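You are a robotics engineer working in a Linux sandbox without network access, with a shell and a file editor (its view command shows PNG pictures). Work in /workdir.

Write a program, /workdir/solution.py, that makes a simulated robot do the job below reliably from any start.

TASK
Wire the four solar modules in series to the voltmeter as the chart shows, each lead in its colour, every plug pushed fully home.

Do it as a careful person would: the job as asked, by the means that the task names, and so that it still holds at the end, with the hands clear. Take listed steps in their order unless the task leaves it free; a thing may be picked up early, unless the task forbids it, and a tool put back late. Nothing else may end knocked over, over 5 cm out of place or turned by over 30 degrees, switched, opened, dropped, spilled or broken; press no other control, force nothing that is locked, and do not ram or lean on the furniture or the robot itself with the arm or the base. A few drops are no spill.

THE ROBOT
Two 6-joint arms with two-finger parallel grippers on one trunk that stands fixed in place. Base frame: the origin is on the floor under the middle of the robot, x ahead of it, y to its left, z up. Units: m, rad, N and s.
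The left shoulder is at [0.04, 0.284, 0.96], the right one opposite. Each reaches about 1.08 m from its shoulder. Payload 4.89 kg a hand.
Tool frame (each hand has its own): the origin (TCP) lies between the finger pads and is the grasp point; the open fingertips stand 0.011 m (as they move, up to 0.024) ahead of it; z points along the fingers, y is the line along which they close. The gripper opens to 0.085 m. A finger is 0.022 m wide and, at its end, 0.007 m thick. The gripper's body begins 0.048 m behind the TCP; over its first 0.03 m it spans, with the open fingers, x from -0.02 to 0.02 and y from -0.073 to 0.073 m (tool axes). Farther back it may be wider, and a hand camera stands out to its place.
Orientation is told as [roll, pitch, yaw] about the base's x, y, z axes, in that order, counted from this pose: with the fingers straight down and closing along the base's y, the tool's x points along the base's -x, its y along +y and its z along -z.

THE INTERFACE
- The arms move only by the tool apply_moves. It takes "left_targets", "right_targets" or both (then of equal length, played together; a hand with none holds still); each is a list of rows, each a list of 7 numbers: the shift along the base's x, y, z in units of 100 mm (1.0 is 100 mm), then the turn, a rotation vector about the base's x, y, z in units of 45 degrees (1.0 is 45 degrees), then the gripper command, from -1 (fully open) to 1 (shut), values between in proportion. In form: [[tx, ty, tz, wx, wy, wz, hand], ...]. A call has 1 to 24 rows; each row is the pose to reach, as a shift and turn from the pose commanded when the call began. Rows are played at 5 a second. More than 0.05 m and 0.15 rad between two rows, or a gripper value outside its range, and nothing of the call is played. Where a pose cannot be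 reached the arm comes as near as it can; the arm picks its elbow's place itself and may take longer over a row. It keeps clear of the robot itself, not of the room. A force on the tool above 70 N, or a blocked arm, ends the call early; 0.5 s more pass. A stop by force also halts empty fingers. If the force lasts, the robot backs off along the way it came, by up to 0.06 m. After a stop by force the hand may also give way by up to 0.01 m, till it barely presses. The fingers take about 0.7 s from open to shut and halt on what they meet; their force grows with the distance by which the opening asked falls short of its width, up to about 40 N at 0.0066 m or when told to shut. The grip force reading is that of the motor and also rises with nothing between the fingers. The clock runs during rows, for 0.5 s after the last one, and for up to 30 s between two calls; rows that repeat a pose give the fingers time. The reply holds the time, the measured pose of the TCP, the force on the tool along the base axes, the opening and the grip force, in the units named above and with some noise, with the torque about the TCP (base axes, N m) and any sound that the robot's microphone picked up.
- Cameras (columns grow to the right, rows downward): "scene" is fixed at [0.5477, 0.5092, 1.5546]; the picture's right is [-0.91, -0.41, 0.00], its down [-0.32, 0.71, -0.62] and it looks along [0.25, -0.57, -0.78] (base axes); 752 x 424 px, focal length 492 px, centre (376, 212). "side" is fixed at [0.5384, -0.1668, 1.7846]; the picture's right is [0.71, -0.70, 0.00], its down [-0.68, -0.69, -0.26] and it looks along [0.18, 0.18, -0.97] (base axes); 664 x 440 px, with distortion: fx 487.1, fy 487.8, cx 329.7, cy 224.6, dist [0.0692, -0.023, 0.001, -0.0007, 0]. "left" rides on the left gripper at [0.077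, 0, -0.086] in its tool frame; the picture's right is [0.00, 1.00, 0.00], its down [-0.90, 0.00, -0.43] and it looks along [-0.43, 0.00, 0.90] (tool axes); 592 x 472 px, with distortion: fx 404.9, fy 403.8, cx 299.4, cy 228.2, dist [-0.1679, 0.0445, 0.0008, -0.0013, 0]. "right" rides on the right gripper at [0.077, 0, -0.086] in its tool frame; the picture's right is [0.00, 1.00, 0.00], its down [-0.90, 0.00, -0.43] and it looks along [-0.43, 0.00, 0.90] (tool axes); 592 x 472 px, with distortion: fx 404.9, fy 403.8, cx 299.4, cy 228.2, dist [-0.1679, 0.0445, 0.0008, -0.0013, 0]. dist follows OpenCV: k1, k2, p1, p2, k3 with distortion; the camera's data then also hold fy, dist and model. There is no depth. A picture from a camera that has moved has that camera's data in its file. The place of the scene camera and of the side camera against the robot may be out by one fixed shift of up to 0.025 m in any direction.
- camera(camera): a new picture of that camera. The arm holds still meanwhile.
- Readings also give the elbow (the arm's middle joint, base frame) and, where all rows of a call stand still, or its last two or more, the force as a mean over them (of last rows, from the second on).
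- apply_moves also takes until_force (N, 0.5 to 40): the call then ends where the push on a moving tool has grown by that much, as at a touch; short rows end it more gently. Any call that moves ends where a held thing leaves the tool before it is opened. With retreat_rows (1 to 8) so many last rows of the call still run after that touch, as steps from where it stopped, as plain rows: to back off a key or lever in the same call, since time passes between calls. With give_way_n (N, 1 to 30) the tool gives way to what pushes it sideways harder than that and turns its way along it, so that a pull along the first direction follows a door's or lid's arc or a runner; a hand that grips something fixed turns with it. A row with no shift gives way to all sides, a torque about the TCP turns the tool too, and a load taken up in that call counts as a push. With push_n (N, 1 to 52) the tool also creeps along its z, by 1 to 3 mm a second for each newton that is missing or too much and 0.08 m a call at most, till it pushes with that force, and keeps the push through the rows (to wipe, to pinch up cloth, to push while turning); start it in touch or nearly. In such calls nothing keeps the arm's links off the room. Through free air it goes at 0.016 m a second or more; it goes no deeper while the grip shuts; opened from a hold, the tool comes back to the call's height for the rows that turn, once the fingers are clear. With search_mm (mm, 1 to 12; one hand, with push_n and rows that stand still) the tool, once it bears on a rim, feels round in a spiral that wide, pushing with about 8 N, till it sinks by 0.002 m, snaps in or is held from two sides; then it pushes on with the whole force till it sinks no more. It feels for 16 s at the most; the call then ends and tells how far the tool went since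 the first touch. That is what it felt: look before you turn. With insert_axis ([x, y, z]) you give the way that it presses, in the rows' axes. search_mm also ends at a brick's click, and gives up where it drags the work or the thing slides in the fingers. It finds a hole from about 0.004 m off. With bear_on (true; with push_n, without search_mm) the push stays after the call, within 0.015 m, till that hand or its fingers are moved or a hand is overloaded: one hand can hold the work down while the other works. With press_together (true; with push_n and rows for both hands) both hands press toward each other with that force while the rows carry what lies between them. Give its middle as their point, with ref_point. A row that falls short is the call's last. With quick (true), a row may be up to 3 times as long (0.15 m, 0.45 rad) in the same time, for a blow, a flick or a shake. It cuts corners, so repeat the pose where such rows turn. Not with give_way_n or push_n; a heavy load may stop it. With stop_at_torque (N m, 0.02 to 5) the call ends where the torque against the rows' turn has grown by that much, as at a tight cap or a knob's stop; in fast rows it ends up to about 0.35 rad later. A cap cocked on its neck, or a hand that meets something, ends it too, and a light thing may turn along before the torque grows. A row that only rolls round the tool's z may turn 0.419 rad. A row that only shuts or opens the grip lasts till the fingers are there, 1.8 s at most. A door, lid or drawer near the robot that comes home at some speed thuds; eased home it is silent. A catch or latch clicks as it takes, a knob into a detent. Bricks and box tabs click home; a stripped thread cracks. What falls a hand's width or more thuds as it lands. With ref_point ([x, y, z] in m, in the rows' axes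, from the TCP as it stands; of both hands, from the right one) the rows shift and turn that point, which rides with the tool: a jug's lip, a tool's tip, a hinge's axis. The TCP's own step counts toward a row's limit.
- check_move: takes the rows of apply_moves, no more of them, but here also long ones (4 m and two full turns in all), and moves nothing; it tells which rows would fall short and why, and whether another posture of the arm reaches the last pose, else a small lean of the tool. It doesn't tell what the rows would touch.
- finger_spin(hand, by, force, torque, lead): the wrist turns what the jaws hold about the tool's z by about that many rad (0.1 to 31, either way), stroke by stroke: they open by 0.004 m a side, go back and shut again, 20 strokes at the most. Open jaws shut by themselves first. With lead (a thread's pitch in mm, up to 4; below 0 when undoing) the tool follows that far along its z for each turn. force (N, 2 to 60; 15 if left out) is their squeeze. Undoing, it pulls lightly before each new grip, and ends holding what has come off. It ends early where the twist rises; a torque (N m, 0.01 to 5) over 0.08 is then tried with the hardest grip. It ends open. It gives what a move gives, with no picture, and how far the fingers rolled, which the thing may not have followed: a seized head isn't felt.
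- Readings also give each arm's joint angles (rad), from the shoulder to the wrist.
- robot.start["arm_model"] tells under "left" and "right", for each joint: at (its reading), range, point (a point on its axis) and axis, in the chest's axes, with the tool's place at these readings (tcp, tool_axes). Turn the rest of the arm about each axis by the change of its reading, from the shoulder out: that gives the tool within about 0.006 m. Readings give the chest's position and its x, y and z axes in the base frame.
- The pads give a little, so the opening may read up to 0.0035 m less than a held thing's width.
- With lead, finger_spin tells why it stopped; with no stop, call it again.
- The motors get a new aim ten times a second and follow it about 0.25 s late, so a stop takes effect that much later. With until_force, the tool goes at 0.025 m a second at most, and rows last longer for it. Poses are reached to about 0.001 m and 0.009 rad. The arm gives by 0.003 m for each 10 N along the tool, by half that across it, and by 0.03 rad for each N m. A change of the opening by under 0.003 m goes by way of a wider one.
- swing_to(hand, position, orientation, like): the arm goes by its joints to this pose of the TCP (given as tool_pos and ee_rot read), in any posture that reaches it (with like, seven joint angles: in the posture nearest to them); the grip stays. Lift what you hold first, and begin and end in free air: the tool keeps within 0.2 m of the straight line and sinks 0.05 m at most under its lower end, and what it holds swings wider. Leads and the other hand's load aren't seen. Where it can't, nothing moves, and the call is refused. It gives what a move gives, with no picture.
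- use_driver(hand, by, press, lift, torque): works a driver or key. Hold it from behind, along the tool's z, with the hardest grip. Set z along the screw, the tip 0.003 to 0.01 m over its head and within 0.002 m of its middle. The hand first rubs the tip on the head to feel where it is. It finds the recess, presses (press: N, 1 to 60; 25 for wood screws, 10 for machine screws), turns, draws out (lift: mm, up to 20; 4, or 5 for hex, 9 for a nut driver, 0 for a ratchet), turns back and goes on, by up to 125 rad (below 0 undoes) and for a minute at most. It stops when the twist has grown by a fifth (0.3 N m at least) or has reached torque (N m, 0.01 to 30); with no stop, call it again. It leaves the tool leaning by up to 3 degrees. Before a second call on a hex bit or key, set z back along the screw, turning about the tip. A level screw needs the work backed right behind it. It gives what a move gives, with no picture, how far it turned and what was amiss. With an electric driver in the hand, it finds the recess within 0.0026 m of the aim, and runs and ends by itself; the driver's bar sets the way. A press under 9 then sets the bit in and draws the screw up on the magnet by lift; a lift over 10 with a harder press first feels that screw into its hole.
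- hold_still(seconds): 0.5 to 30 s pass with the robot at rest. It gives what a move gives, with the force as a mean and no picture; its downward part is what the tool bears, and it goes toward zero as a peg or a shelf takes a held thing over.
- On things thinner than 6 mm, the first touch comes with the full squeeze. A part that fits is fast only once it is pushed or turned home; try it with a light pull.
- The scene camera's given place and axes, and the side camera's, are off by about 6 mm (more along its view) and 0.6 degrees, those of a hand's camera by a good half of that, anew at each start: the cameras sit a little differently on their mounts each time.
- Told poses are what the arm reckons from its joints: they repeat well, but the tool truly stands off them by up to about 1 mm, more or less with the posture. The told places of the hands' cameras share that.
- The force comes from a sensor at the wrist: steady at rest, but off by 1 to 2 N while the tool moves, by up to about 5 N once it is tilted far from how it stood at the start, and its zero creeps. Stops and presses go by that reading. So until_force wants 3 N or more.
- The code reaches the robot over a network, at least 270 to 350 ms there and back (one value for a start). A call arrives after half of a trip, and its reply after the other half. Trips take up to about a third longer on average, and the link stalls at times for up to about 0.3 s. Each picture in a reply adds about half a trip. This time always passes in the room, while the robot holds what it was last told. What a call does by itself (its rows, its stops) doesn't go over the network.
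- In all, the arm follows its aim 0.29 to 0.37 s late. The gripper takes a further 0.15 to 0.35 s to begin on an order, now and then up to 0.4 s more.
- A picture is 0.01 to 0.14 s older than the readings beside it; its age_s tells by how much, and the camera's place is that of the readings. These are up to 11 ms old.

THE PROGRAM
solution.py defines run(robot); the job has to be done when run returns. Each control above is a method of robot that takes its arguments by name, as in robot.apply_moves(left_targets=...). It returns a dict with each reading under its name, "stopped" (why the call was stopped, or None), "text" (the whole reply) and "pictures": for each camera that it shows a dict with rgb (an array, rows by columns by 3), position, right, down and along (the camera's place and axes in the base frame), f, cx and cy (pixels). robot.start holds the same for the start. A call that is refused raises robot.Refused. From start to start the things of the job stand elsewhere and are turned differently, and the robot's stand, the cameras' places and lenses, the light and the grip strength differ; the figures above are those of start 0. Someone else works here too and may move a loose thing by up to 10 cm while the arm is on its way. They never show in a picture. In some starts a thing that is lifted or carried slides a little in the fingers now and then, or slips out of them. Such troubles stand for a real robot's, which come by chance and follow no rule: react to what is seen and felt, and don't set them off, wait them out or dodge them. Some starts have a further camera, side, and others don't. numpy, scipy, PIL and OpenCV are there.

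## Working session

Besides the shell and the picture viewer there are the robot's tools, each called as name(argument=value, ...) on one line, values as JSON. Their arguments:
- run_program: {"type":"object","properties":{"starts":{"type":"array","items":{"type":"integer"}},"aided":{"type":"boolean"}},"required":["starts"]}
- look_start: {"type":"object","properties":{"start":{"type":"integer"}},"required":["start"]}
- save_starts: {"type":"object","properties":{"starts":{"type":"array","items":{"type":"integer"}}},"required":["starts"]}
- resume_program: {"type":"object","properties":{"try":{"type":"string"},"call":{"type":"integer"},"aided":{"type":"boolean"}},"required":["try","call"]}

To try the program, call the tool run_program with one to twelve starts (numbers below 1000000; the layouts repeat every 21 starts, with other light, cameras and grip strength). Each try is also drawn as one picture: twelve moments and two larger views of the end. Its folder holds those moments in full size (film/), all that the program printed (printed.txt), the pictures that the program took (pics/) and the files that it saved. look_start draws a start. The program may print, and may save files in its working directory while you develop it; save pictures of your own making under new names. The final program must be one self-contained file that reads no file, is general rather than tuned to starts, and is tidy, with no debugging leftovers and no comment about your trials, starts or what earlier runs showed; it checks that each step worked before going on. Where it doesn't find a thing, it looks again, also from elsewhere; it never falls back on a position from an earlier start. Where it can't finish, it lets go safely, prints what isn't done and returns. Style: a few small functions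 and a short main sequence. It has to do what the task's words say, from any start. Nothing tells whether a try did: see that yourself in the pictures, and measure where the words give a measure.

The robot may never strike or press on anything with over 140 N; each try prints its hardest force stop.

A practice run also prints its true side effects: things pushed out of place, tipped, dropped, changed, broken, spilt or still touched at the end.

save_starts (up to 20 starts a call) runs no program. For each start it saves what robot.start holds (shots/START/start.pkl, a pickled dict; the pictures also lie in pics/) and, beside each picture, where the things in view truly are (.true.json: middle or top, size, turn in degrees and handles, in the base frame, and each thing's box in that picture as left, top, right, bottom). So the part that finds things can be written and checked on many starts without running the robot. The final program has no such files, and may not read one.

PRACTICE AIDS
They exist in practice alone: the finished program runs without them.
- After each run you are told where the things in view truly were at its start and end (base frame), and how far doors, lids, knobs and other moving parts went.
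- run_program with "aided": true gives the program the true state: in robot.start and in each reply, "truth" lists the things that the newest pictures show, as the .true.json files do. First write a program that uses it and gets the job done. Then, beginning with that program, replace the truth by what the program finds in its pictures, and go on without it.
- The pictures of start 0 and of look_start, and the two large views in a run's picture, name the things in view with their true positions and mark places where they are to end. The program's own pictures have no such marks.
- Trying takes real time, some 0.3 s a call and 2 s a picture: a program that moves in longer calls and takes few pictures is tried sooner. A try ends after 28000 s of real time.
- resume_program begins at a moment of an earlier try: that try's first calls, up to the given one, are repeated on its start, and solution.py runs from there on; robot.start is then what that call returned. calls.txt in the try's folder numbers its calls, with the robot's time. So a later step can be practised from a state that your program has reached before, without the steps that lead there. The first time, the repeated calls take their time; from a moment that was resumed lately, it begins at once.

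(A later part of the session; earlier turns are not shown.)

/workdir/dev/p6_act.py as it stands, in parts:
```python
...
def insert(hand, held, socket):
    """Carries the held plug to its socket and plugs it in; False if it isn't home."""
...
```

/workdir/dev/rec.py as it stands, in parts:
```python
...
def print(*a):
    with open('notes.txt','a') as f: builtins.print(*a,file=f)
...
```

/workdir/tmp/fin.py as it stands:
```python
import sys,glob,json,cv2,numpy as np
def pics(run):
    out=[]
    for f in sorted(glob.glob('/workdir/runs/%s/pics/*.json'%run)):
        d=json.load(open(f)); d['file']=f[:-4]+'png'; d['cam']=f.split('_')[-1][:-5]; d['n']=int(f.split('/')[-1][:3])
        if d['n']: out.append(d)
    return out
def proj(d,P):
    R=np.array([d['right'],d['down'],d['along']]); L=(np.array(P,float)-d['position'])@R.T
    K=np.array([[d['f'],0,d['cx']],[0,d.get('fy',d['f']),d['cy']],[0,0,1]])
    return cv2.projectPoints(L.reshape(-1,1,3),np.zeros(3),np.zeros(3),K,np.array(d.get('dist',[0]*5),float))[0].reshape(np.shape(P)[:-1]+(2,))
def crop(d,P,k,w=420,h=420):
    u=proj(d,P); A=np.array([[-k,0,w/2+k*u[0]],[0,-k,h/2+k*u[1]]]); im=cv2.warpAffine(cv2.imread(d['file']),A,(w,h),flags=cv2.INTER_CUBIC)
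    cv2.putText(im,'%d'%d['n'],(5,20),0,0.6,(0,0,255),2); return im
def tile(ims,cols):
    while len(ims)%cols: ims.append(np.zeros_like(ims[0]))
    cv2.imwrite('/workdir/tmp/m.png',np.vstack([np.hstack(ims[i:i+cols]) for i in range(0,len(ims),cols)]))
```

run_program(starts=[1064,7,6304,6314,6316,6306,6302,6311,6319,6320,6301,6313])

```text
start 1064: the program ran to its end; ended at 991 s after 321 calls; force stops 0; side effects: none; picture: runs/020_start1064/film.png
truly, at the start (base frame, m): red lead middle [0.652, 0.332, 0.743]; red plug middle [0.775, 0.364, 0.746], turned -94.0 degrees; red plug middle [0.77, 0.284, 0.746], turned -94.0 degrees; yellow lead middle [0.622, 0.041, 0.744]; yellow plug middle [0.745, 0.081, 0.746], turned -91.0 degrees; yellow plug middle [0.742, 0.003, 0.747], turned -88.0 degrees; yellow lead middle [0.698, 0.098, 0.743]; yellow plug middle [0.815, 0.16, 0.746], turned -80.0 degrees; yellow plug middle [0.819, 0.081, 0.746], turned -78.0 degrees; yellow lead middle [0.716, 0.009, 0.744]; yellow plug middle [0.839, -0.017, 0.746], turned -117.0 degrees; yellow plug middle [0.803, -0.086, 0.746], turned -121.0 degrees; black lead middle [0.675, -0.348, 0.743]; black plug middle [0.774, -0.268, 0.746], turned -69.0 degrees; black plug middle [0.802, -0.342, 0.746], turned -69.0 degrees
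truly, at the end (base frame, m): red lead middle [0.795, 0.176, 0.772]; red plug middle [0.886, 0.05, 0.782], turned -90.0 degrees; red plug middle [0.886, 0.304, 0.782], turned -90.0 degrees; yellow lead middle [0.774, 0.02, 0.761]; yellow plug middle [0.886, 0.117, 0.782], turned -90.0 degrees; yellow plug middle [0.886, -0.077, 0.782], turned -90.0 degrees; yellow lead middle [0.806, 0.151, 0.762]; yellow plug middle [0.886, 0.244, 0.782], turned -90.0 degrees; yellow plug middle [0.886, 0.177, 0.782], turned -90.0 degrees; yellow lead middle [0.773, -0.142, 0.761]; yellow plug middle [0.886, -0.137, 0.782], turned -90.0 degrees; yellow plug middle [0.886, -0.204, 0.782], turned -90.0 degrees; black lead middle [0.792, -0.141, 0.772]; black plug middle [0.886, -0.264, 0.782], turned -90.0 degrees; black plug middle [0.886, -0.01, 0.782], turned -90.0 degrees

start 7: the program ran to its end; ended at 703 s after 225 calls; force stops 0; side effects: none; picture: runs/020_start7/film.png
truly, at the start (base frame, m): red lead middle [0.728, 0.287, 0.744]; red plug middle [0.815, 0.381, 0.746], turned -60.0 degrees; red plug middle [0.852, 0.311, 0.746], turned -60.0 degrees; yellow lead middle [0.693, 0.203, 0.743]; yellow plug middle [0.819, 0.179, 0.746], turned -116.0 degrees; yellow plug middle [0.78, 0.111, 0.746], turned -121.0 degrees; yellow lead middle [0.697, -0.013, 0.743]; yellow plug middle [0.809, 0.048, 0.746], turned -80.0 degrees; yellow plug middle [0.823, -0.03, 0.746], turned -80.0 degrees; yellow lead middle [0.661, -0.173, 0.743]; yellow plug middle [0.756, -0.087, 0.746], turned -66.0 degrees; yellow plug middle [0.788, -0.16, 0.746], turned -66.0 degrees; black lead middle [0.719, -0.304, 0.743]; black plug middle [0.831, -0.244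, 0.746], turned -80.0 degrees; black plug middle [0.845, -0.323, 0.746], turned -80.0 degrees
truly, at the end (base frame, m): red lead middle [0.793, 0.177, 0.77]; red plug middle [0.886, 0.05, 0.782], turned -90.0 degrees; red plug middle [0.886, 0.304, 0.782], turned -90.0 degrees; yellow lead middle [0.768, 0.205, 0.759]; yellow plug middle [0.886, 0.244, 0.782], turned -90.0 degrees; yellow plug middle [0.886, 0.177, 0.782], turned -90.0 degrees; yellow lead middle [0.774, 0.019, 0.761]; yellow plug middle [0.886, 0.117, 0.782], turned -90.0 degrees; yellow plug middle [0.886, -0.077, 0.782], turned -90.0 degrees; yellow lead middle [0.774, -0.139, 0.761]; yellow plug middle [0.886, -0.137, 0.782], turned -90.0 degrees; yellow plug middle [0.886, -0.204, 0.782], turned -90.0 degrees; black lead middle [0.795, -0.142, 0.769]; black plug middle [0.886, -0.264, 0.782], turned -90.0 degrees; black plug middle [0.886, -0.01, 0.782], turned -90.0 degrees

start 6304: the program ran to its end; ended at 960 s after 310 calls; force stops 0; side effects: none; picture: runs/020_start6304/film.png
truly, at the start (base frame, m): red lead middle [0.599, 0.258, 0.742]; red plug middle [0.723, 0.288, 0.746], turned -95.0 degrees; red plug middle [0.716, 0.208, 0.746], turned -95.0 degrees; yellow lead middle [0.696, 0.1, 0.743]; yellow plug middle [0.823, 0.121, 0.746], turned -99.0 degrees; yellow plug middle [0.81, 0.042, 0.746], turned -99.0 degrees; yellow lead middle [0.718, -0.144, 0.743]; yellow plug middle [0.84, -0.106, 0.746], turned -92.0 degrees; yellow plug middle [0.839, -0.186, 0.746], turned -91.0 degrees; yellow lead middle [0.625, -0.149, 0.743]; yellow plug middle [0.749, -0.117, 0.747], turned -92.0 degrees; yellow plug middle [0.744, -0.195, 0.746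], turned -93.0 degrees; black lead middle [0.671, -0.262, 0.743]; black plug middle [0.795, -0.294, 0.746], turned -123.0 degrees; black plug middle [0.752, -0.362, 0.746], turned -123.0 degrees
truly, at the end (base frame, m): red lead middle [0.791, 0.121, 0.766]; red plug middle [0.886, 0.0, 0.782], turned -91.0 degrees; red plug middle [0.886, 0.254, 0.782], turned -90.0 degrees; yellow lead middle [0.785, 0.126, 0.76]; yellow plug middle [0.886, 0.194, 0.782], turned -90.0 degrees; yellow plug middle [0.886, 0.127, 0.782], turned -90.0 degrees; yellow lead middle [0.797, -0.052, 0.765]; yellow plug middle [0.886, 0.067, 0.782], turned 90.0 degrees; yellow plug middle [0.886, -0.127, 0.782], turned 90.0 degrees; yellow lead middle [0.784, -0.172, 0.763]; yellow plug middle [0.886, -0.187, 0.782], turned -90.0 degrees; yellow plug middle [0.886, -0.254, 0.782], turned -90.0 degrees; black lead middle [0.795, -0.184, 0.772]; black plug middle [0.886, -0.314, 0.782], turned -90.0 degrees; black plug middle [0.886, -0.06, 0.782], turned -90.0 degrees

start 6314: the program ran to its end; ended at 885 s after 279 calls; force stops 0; side effects: none; picture: runs/020_start6314/film.png
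truly, at the start (base frame, m): red lead middle [0.652, 0.332, 0.743]; red plug middle [0.775, 0.364, 0.746], turned -94.0 degrees; red plug middle [0.77, 0.284, 0.746], turned -94.0 degrees; yellow lead middle [0.622, 0.041, 0.744]; yellow plug middle [0.745, 0.081, 0.746], turned -91.0 degrees; yellow plug middle [0.742, 0.003, 0.747], turned -88.0 degrees; yellow lead middle [0.698, 0.098, 0.743]; yellow plug middle [0.815, 0.16, 0.746], turned -80.0 degrees; yellow plug middle [0.819, 0.081, 0.746], turned -78.0 degrees; yellow lead middle [0.716, 0.009, 0.744]; yellow plug middle [0.839, -0.017, 0.746], turned -117.0 degrees; yellow plug middle [0.803, -0.086, 0.746], turned -121.0 degrees; black lead middle [0.675, -0.348, 0.743]; black plug middle [0.774, -0.268, 0.746], turned -69.0 degrees; black plug middle [0.802, -0.342, 0.746], turned -69.0 degrees
truly, at the end (base frame, m): red lead middle [0.795, 0.176, 0.772]; red plug middle [0.886, 0.05, 0.782], turned -90.0 degrees; red plug middle [0.886, 0.304, 0.782], turned -90.0 degrees; yellow lead middle [0.774, 0.02, 0.761]; yellow plug middle [0.886, 0.117, 0.782], turned -90.0 degrees; yellow plug middle [0.886, -0.077, 0.782], turned -91.0 degrees; yellow lead middle [0.838, 0.153, 0.776]; yellow plug middle [0.886, 0.244, 0.782], turned -90.0 degrees; yellow plug middle [0.886, 0.177, 0.782], turned -90.0 degrees; yellow lead middle [0.773, -0.142, 0.761]; yellow plug middle [0.886, -0.137, 0.782], turned -90.0 degrees; yellow plug middle [0.886, -0.204, 0.782], turned -90.0 degrees; black lead middle [0.791, -0.141, 0.773]; black plug middle [0.886, -0.264, 0.782], turned -90.0 degrees; black plug middle [0.886, -0.01, 0.782], turned -90.0 degrees

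start 6316: the program ran to its end; ended at 851 s after 272 calls; force stops 0; side effects: none; picture: runs/020_start6316/film.png
truly, at the start (base frame, m): red lead middle [0.603, 0.157, 0.742]; red plug middle [0.714, 0.219, 0.746], turned -79.0 degrees; red plug middle [0.729, 0.141, 0.746], turned -79.0 degrees; yellow lead middle [0.716, 0.192, 0.748]; yellow plug middle [0.841, 0.209, 0.746], turned -101.0 degrees; yellow plug middle [0.825, 0.131, 0.746], turned -101.0 degrees; yellow lead middle [0.726, 0.062, 0.743]; yellow plug middle [0.85, 0.095, 0.746], turned -94.0 degrees; yellow plug middle [0.845, 0.015, 0.746], turned -94.0 degrees; yellow lead middle [0.683, -0.104, 0.743]; yellow plug middle [0.806, -0.138, 0.746], turned -124.0 degrees; yellow plug middle [0.762, -0.205, 0.746], turned -124.0 degrees; black lead middle [0.673, -0.272, 0.743]; black plug middle [0.8, -0.261, 0.746], turned -104.0 degrees; black plug middle [0.781, -0.339, 0.746], turned -104.0 degrees
truly, at the end (base frame, m): red lead middle [0.824, 0.106, 0.773]; red plug middle [0.886, 0.0, 0.782], turned -90.0 degrees; red plug middle [0.886, 0.253, 0.782], turned -90.0 degrees; yellow lead middle [0.786, 0.119, 0.764]; yellow plug middle [0.886, 0.194, 0.782], turned -90.0 degrees; yellow plug middle [0.886, 0.127, 0.782], turned -90.0 degrees; yellow lead middle [0.774, -0.03, 0.761]; yellow plug middle [0.886, 0.067, 0.782], turned -90.0 degrees; yellow plug middle [0.886, -0.127, 0.782], turned -90.0 degrees; yellow lead middle [0.777, -0.184, 0.762]; yellow plug middle [0.886, -0.187, 0.782], turned -90.0 degrees; yellow plug middle [0.886, -0.254, 0.782], turned -90.0 degrees; black lead middle [0.795, -0.19, 0.769]; black plug middle [0.886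, -0.314, 0.782], turned -90.0 degrees; black plug middle [0.886, -0.06, 0.782], turned -90.0 degrees

start 6306: the program ran to its end; ended at 791 s after 257 calls; force stops 0; side effects: none; picture: runs/020_start6306/film.png
truly, at the start (base frame, m): red lead middle [0.665, 0.188, 0.743]; red plug middle [0.785, 0.232, 0.746], turned -88.0 degrees; red plug middle [0.787, 0.152, 0.746], turned -88.0 degrees; yellow lead middle [0.625, -0.07, 0.743]; yellow plug middle [0.735, -0.005, 0.746], turned -78.0 degrees; yellow plug middle [0.752, -0.083, 0.746], turned -78.0 degrees; yellow lead middle [0.708, -0.172, 0.743]; yellow plug middle [0.842, -0.151, 0.746], turned -101.0 degrees; yellow plug middle [0.812, -0.233, 0.746], turned -91.0 degrees; yellow lead middle [0.723, -0.243, 0.744]; yellow plug middle [0.841, -0.194, 0.746], turned -86.0 degrees; yellow plug middle [0.847, -0.273, 0.746], turned -86.0 degrees; black lead middle [0.715, -0.43, 0.743]; black plug middle [0.828, -0.37, 0.746], turned -80.0 degrees; black plug middle [0.841, -0.449, 0.746], turned -80.0 degrees
truly, at the end (base frame, m): red lead middle [0.795, 0.082, 0.77]; red plug middle [0.886, -0.05, 0.782], turned -90.0 degrees; red plug middle [0.886, 0.204, 0.782], turned -90.0 degrees; yellow lead middle [0.774, 0.079, 0.761]; yellow plug middle [0.886, 0.144, 0.782], turned -90.0 degrees; yellow plug middle [0.886, 0.077, 0.782], turned -90.0 degrees; yellow lead middle [0.798, -0.099, 0.764]; yellow plug middle [0.886, -0.177, 0.782], turned -90.0 degrees; yellow plug middle [0.886, 0.017, 0.782], turned -90.0 degrees; yellow lead middle [0.793, -0.215, 0.765]; yellow plug middle [0.886, -0.237, 0.782], turned -90.0 degrees; yellow plug middle [0.886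, -0.304, 0.782], turned -90.0 degrees; black lead middle [0.794, -0.238, 0.77]; black plug middle [0.886, -0.364, 0.782], turned -90.0 degrees; black plug middle [0.886, -0.11, 0.782], turned -90.0 degrees

start 6302: the program ran to its end; ended at 778 s after 253 calls; force stops 0; side effects: none; picture: runs/020_start6302/film.png
truly, at the start (base frame, m): red lead middle [0.574, 0.175, 0.738]; red plug middle [0.694, 0.216, 0.746], turned -89.0 degrees; red plug middle [0.695, 0.136, 0.747], turned -90.0 degrees; yellow lead middle [0.702, 0.112, 0.743]; yellow plug middle [0.823, 0.137, 0.746], turned -93.0 degrees; yellow plug middle [0.819, 0.057, 0.746], turned -93.0 degrees; yellow lead middle [0.671, -0.081, 0.743]; yellow plug middle [0.779, -0.014, 0.746], turned -76.0 degrees; yellow plug middle [0.798, -0.091, 0.746], turned -79.0 degrees; yellow lead middle [0.67, -0.153, 0.744]; yellow plug middle [0.798, -0.14, 0.746], turned -99.0 degrees; yellow plug middle [0.779, -0.219, 0.746], turned -104.0 degrees; black lead middle [0.592, -0.319, 0.741]; black plug middle [0.711, -0.273, 0.746], turned -87.0 degrees; black plug middle [0.715, -0.352, 0.746], turned -87.0 degrees
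truly, at the end (base frame, m): red lead middle [0.793, 0.125, 0.771]; red plug middle [0.886, 0.0, 0.782], turned -90.0 degrees; red plug middle [0.886, 0.254, 0.782], turned -90.0 degrees; yellow lead middle [0.769, 0.169, 0.762]; yellow plug middle [0.886, 0.194, 0.782], turned -90.0 degrees; yellow plug middle [0.886, 0.127, 0.782], turned -90.0 degrees; yellow lead middle [0.777, -0.044, 0.761]; yellow plug middle [0.886, 0.067, 0.782], turned -90.0 degrees; yellow plug middle [0.886, -0.127, 0.782], turned -90.0 degrees; yellow lead middle [0.781, -0.178, 0.763]; yellow plug middle [0.886, -0.187, 0.782], turned -90.0 degrees; yellow plug middle [0.886, -0.254, 0.782], turned -90.0 degrees; black lead middle [0.791, -0.187, 0.771]; black plug middle [0.886, -0.314, 0.782], turned -90.0 degrees; black plug middle [0.886, -0.06, 0.782], turned -90.0 degrees

start 6311: the program ran to its end; ended at 732 s after 235 calls; force stops 0; side effects: none; picture: runs/020_start6311/film.png
truly, at the start (base frame, m): red lead middle [0.611, 0.16, 0.742]; red plug middle [0.736, 0.185, 0.746], turned -97.0 degrees; red plug middle [0.727, 0.106, 0.746], turned -97.0 degrees; yellow lead middle [0.737, 0.072, 0.744]; yellow plug middle [0.843, 0.134, 0.746], turned -73.0 degrees; yellow plug middle [0.866, 0.057, 0.746], turned -73.0 degrees; yellow lead middle [0.719, -0.028, 0.743]; yellow plug middle [0.846, -0.008, 0.746], turned -99.0 degrees; yellow plug middle [0.833, -0.087, 0.746], turned -99.0 degrees; yellow lead middle [0.708, -0.168, 0.743]; yellow plug middle [0.833, -0.14, 0.746], turned -95.0 degrees; yellow plug middle [0.825, -0.22, 0.746], turned -95.0 degrees; black lead middle [0.653, -0.346, 0.743]; black plug middle [0.769,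 -0.293, 0.746], turned -84.0 degrees; black plug middle [0.778, -0.372, 0.746], turned -84.0 degrees
truly, at the end (base frame, m): red lead middle [0.795, 0.121, 0.772]; red plug middle [0.886, 0.0, 0.782], turned -90.0 degrees; red plug middle [0.886, 0.254, 0.782], turned -90.0 degrees; yellow lead middle [0.77, 0.169, 0.761]; yellow plug middle [0.886, 0.194, 0.782], turned -90.0 degrees; yellow plug middle [0.886, 0.127, 0.782], turned -90.0 degrees; yellow lead middle [0.774, -0.031, 0.761]; yellow plug middle [0.886, 0.066, 0.782], turned -90.0 degrees; yellow plug middle [0.886, -0.127, 0.782], turned -90.0 degrees; yellow lead middle [0.772, -0.194, 0.761]; yellow plug middle [0.886, -0.187, 0.782], turned -90.0 degrees; yellow plug middle [0.886, -0.254, 0.782], turned -90.0 degrees; black lead middle [0.791, -0.192, 0.772]; black plug middle [0.886, -0.314, 0.782], turned -90.0 degrees; black plug middle [0.886, -0.06, 0.782], turned -90.0 degrees

start 6319: the program ran to its end; ended at 810 s after 273 calls; force stops 0; side effects: none; picture: runs/020_start6319/film.png
truly, at the start (base frame, m): red lead middle [0.757, 0.373, 0.743]; red plug middle [0.883, 0.355, 0.746], turned -116.0 degrees; red plug middle [0.847, 0.284, 0.746], turned -116.0 degrees; yellow lead middle [0.727, 0.235, 0.743]; yellow plug middle [0.854, 0.218, 0.746], turned -116.0 degrees; yellow plug middle [0.819, 0.146, 0.746], turned -116.0 degrees; yellow lead middle [0.723, 0.041, 0.743]; yellow plug middle [0.838, 0.097, 0.746], turned -82.0 degrees; yellow plug middle [0.848, 0.018, 0.746], turned -82.0 degrees; yellow lead middle [0.638, -0.046, 0.743]; yellow plug middle [0.765, -0.035, 0.746], turned -103.0 degrees; yellow plug middle [0.747,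 -0.113, 0.746], turned -103.0 degrees; black lead middle [0.687, -0.305, 0.743]; black plug middle [0.807, -0.261, 0.746], turned -88.0 degrees; black plug middle [0.809, -0.341, 0.746], turned -88.0 degrees
truly, at the end (base frame, m): red lead middle [0.798, 0.131, 0.769]; red plug middle [0.886, 0.0, 0.782], turned -90.0 degrees; red plug middle [0.886, 0.254, 0.782], turned -90.0 degrees; yellow lead middle [0.775, 0.127, 0.761]; yellow plug middle [0.886, 0.194, 0.782], turned -90.0 degrees; yellow plug middle [0.886, 0.127, 0.782], turned -90.0 degrees; yellow lead middle [0.775, -0.03, 0.76]; yellow plug middle [0.886, 0.067, 0.782], turned -90.0 degrees; yellow plug middle [0.886, -0.127, 0.782], turned -90.0 degrees; yellow lead middle [0.767, -0.217, 0.76]; yellow plug middle [0.886, -0.187, 0.782], turned -90.0 degrees; yellow plug middle [0.886, -0.254, 0.782], turned -90.0 degrees; black lead middle [0.794, -0.188, 0.771]; black plug middle [0.886, -0.314, 0.782], turned -90.0 degrees; black plug middle [0.886, -0.06, 0.782], turned -90.0 degrees

start 6320: the program ran to its end; ended at 787 s after 253 calls; force stops 0; side effects: none; picture: runs/020_start6320/film.png
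truly, at the start (base frame, m): red lead middle [0.632, 0.292, 0.743]; red plug middle [0.758, 0.272, 0.746], turned -117.0 degrees; red plug middle [0.721, 0.202, 0.747], turned -117.0 degrees; yellow lead middle [0.715, 0.213, 0.743]; yellow plug middle [0.84, 0.189, 0.746], turned -119.0 degrees; yellow plug middle [0.802, 0.119, 0.746], turned -119.0 degrees; yellow lead middle [0.737, -0.006, 0.743]; yellow plug middle [0.864, 0.015, 0.746], turned -99.0 degrees; yellow plug middle [0.851, -0.064, 0.746], turned -99.0 degrees; yellow lead middle [0.704, -0.165, 0.743]; yellow plug middle [0.831, -0.149, 0.746], turned -101.0 degrees; yellow plug middle [0.816, -0.228, 0.746], turned -101.0 degrees; black lead middle [0.728, -0.304, 0.743]; black plug middle [0.85, -0.268, 0.746], turned -92.0 degrees; black plug middle [0.848, -0.348, 0.746], turned -92.0 degrees
truly, at the end (base frame, m): red lead middle [0.794, 0.127, 0.773]; red plug middle [0.886, 0.0, 0.782], turned -90.0 degrees; red plug middle [0.886, 0.254, 0.782], turned -90.0 degrees; yellow lead middle [0.768, 0.16, 0.759]; yellow plug middle [0.886, 0.194, 0.782], turned -90.0 degrees; yellow plug middle [0.886, 0.127, 0.782], turned -90.0 degrees; yellow lead middle [0.774, -0.03, 0.761]; yellow plug middle [0.886, 0.067, 0.782], turned -90.0 degrees; yellow plug middle [0.886, -0.127, 0.782], turned -90.0 degrees; yellow lead middle [0.773, -0.192, 0.761]; yellow plug middle [0.886, -0.187, 0.782], turned -90.0 degrees; yellow plug middle [0.886, -0.254, 0.782], turned -90.0 degrees; black lead middle [0.792, -0.192, 0.77]; black plug middle [0.886, -0.314, 0.782], turned -90.0 degrees; black plug middle [0.886, -0.061, 0.782], turned -90.0 degrees

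start 6301: the program ran to its end; ended at 732 s after 235 calls; force stops 0; side effects: none; picture: runs/020_start6301/film.png
truly, at the start (base frame, m): red lead middle [0.626, 0.115, 0.743]; red plug middle [0.728, 0.194, 0.746], turned -71.0 degrees; red plug middle [0.752, 0.117, 0.747], turned -70.0 degrees; yellow lead middle [0.741, 0.114, 0.743]; yellow plug middle [0.856, 0.169, 0.746], turned -83.0 degrees; yellow plug middle [0.866, 0.089, 0.746], turned -83.0 degrees; yellow lead middle [0.698, -0.024, 0.743]; yellow plug middle [0.825, -0.024, 0.746], turned -109.0 degrees; yellow plug middle [0.8, -0.1, 0.746], turned -109.0 degrees; yellow lead middle [0.674, -0.172, 0.743]; yellow plug middle [0.802, -0.171, 0.746], turned -108.0 degrees; yellow plug middle [0.777, -0.248, 0.746], turned -108.0 degrees; black lead middle [0.676, -0.361, 0.743]; black plug middle [0.79, -0.303, 0.746], turned -81.0 degrees; black plug middle [0.802, -0.382, 0.746], turned -81.0 degrees
truly, at the end (base frame, m): red lead middle [0.791, 0.119, 0.766]; red plug middle [0.886, 0.0, 0.782], turned -90.0 degrees; red plug middle [0.886, 0.253, 0.782], turned -90.0 degrees; yellow lead middle [0.784, 0.128, 0.76]; yellow plug middle [0.886, 0.194, 0.782], turned -90.0 degrees; yellow plug middle [0.886, 0.127, 0.782], turned -90.0 degrees; yellow lead middle [0.774, -0.031, 0.761]; yellow plug middle [0.886, 0.066, 0.782], turned -89.0 degrees; yellow plug middle [0.886, -0.127, 0.782], turned -90.0 degrees; yellow lead middle [0.771, -0.196, 0.761]; yellow plug middle [0.886, -0.187, 0.782], turned -90.0 degrees; yellow plug middle [0.886, -0.254, 0.782], turned -90.0 degrees; black lead middle [0.791, -0.192, 0.773]; black plug middle [0.886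, -0.314, 0.782], turned -90.0 degrees; black plug middle [0.886, -0.06, 0.782], turned -90.0 degrees

start 6313: the program ran to its end; ended at 725 s after 235 calls; force stops 0; side effects: none; picture: runs/020_start6313/film.png
truly, at the start (base frame, m): red lead middle [0.631, 0.274, 0.744]; red plug middle [0.761, 0.284, 0.746], turned -105.0 degrees; red plug middle [0.734, 0.201, 0.746], turned -102.0 degrees; yellow lead middle [0.694, 0.197, 0.743]; yellow plug middle [0.822, 0.195, 0.746], turned -110.0 degrees; yellow plug middle [0.796, 0.119, 0.746], turned -110.0 degrees; yellow lead middle [0.706, 0.016, 0.743]; yellow plug middle [0.83, -0.013, 0.746], turned -121.0 degrees; yellow plug middle [0.789, -0.081, 0.746], turned -121.0 degrees; yellow lead middle [0.69, -0.212, 0.743]; yellow plug middle [0.814, -0.179, 0.746], turned -94.0 degrees; yellow plug middle [0.809, -0.259, 0.746], turned -94.0 degrees; black lead middle [0.686, -0.318, 0.743]; black plug middle [0.813, -0.326, 0.746], turned -112.0 degrees; black plug middle [0.783, -0.4, 0.746], turned -112.0 degrees
truly, at the end (base frame, m): red lead middle [0.794, 0.126, 0.773]; red plug middle [0.886, 0.0, 0.782], turned -90.0 degrees; red plug middle [0.886, 0.254, 0.782], turned -90.0 degrees; yellow lead middle [0.768, 0.159, 0.759]; yellow plug middle [0.886, 0.194, 0.782], turned -90.0 degrees; yellow plug middle [0.886, 0.127, 0.782], turned -90.0 degrees; yellow lead middle [0.774, -0.03, 0.761]; yellow plug middle [0.886, 0.067, 0.782], turned -90.0 degrees; yellow plug middle [0.886, -0.127, 0.782], turned -90.0 degrees; yellow lead middle [0.767, -0.218, 0.76]; yellow plug middle [0.886, -0.187, 0.782], turned -90.0 degrees; yellow plug middle [0.886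, -0.254, 0.782], turned -90.0 degrees; black lead middle [0.794, -0.188, 0.771]; black plug middle [0.886, -0.314, 0.782], turned -90.0 degrees; black plug middle [0.886, -0.06, 0.782], turned -90.0 degrees
```

```bash
cd /workdir && wc -c runs/020*/printed.txt | tail -1 && cat > tmp/calls.py <<'E'
import sys,glob,re
for f in sorted(glob.glob('/workdir/runs/%s/calls.txt'%sys.argv[1])):
    C=[(int(l.split()[0]),float(l.split()[1]),l.split()[3][0]) for l in open(f) if l[0].isdigit()]
    s=''.join(c[2] for c in C); S=[m.span() for m in re.finditer('(acc)+',s)]; out=[]
    for k,((a0,a),(b,b1)) in enumerate(zip(S,S[1:])):
        if s[a:b] not in('acaaaaaaaa',) and not(s[a:b]=='acaaaaaaa' and b1-b==9) or b1-b!=9:
            out.append('   step %d call %d: '%(k,C[a][0])+' '.join('c' if C[i][2]=='c' else '%.1f'%(C[i][1]-C[i-1][1]) for i in range(a+1,b))+(' +looks' if b1-b!=9 else ''))
    print(f.split('/')[-2],len(S)-1,'steps'); 
    if '1064' not in f and out: print('\n'.join(out))
E
python tmp/calls.py '020*'; python - <<'E'
import sys; sys.path.insert(0,'/workdir/tmp')
from fin import *
ims=[]
P=[d for d in pics('020_start6314') if d['cam']=='left']; ims+=[crop(P[-2],[0.82,0.15,0.76],1.5,400,330),crop(P[-2],[0.886,0.117,0.782],4,400,330)]
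P=[d for d in pics('020_start6304') if d['cam']=='right']; ref=P[-2]; S=[d for d in P if np.linalg.norm(np.subtract(d['position'],ref['position']))<0.01]
ims+=[crop(d,[0.79,-0.13,0.76],1.1,400,330) for d in S[6:16]]
tile(ims,4)
E
```

```text
0 total
020_start1064 13 steps
020_start6301 11 steps
020_start6302 12 steps
020_start6304 15 steps
   step 7 call 159: c 6.6 1.6 4.1 6.6 1.7 9.7 2.7 1.6 2.2
   step 8 call 179: c 6.1 1.8 2.6 4.0 4.2 3.8 3.8 1.6 2.2
   step 9 call 199: 5.5 1.6 1.6 3.5 11.5 3.5 2.6 2.1
   step 11 call 236: 5.5 2.2 1.6 3.6 5.4 3.5 1.8 2.2
020_start6306 12 steps
   step 9 call 197: c 5.9 1.6 4.0 7.6 3.8 3.1 1.5 1.8 1.5 2.8 2.2 2.1
020_start6311 11 steps
020_start6313 11 steps
020_start6314 13 steps
   step 8 call 178: c 8.2 1.8 1.6 2.3 +looks
   step 9 call 199: c 10.5 1.6 2.6 4.1 7.2 3.8 3.3 2.0 1.6 2.4 2.9 1.6 2.2
020_start6316 13 steps
   step 6 call 139: c 7.8 1.7 2.7 4.1 5.9 3.9 3.7 2.0 2.4
020_start6319 12 steps
   step 2 call 65: c 5.8 1.5 4.0 5.3 3.7 4.3 1.5 2.2 1.5 3.3 1.9 2.3
   step 7 call 163: c 5.9 1.5 4.0 9.2 3.7 4.4 1.9 2.1 1.5 3.3 2.0 2.1
   step 8 call 186: c 5.8 1.5 4.0 3.8 3.7 4.0 2.3 1.9 1.3 3.3 2.3 2.2
   step 9 call 209: c 5.8 1.5 4.1 8.7 3.7 4.3 1.5 2.1 1.3 3.3 2.1 2.1
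   step 11 call 251: c 5.7 1.5 4.0 16.1 3.7 4.2 1.5 2.1 1.5 3.3 1.9 2.1
020_start6320 12 steps
020_start7 10 steps
   step 0 call 28: c 6.1 1.8 4.4 4.0 3.8 4.5 1.6 2.1 1.6 3.5 2.5 2.5
   step 7 call 165: c 6.0 1.9 4.0 6.1 3.9 4.5 2.1 2.1 1.7 3.4 2.7 2.2
```

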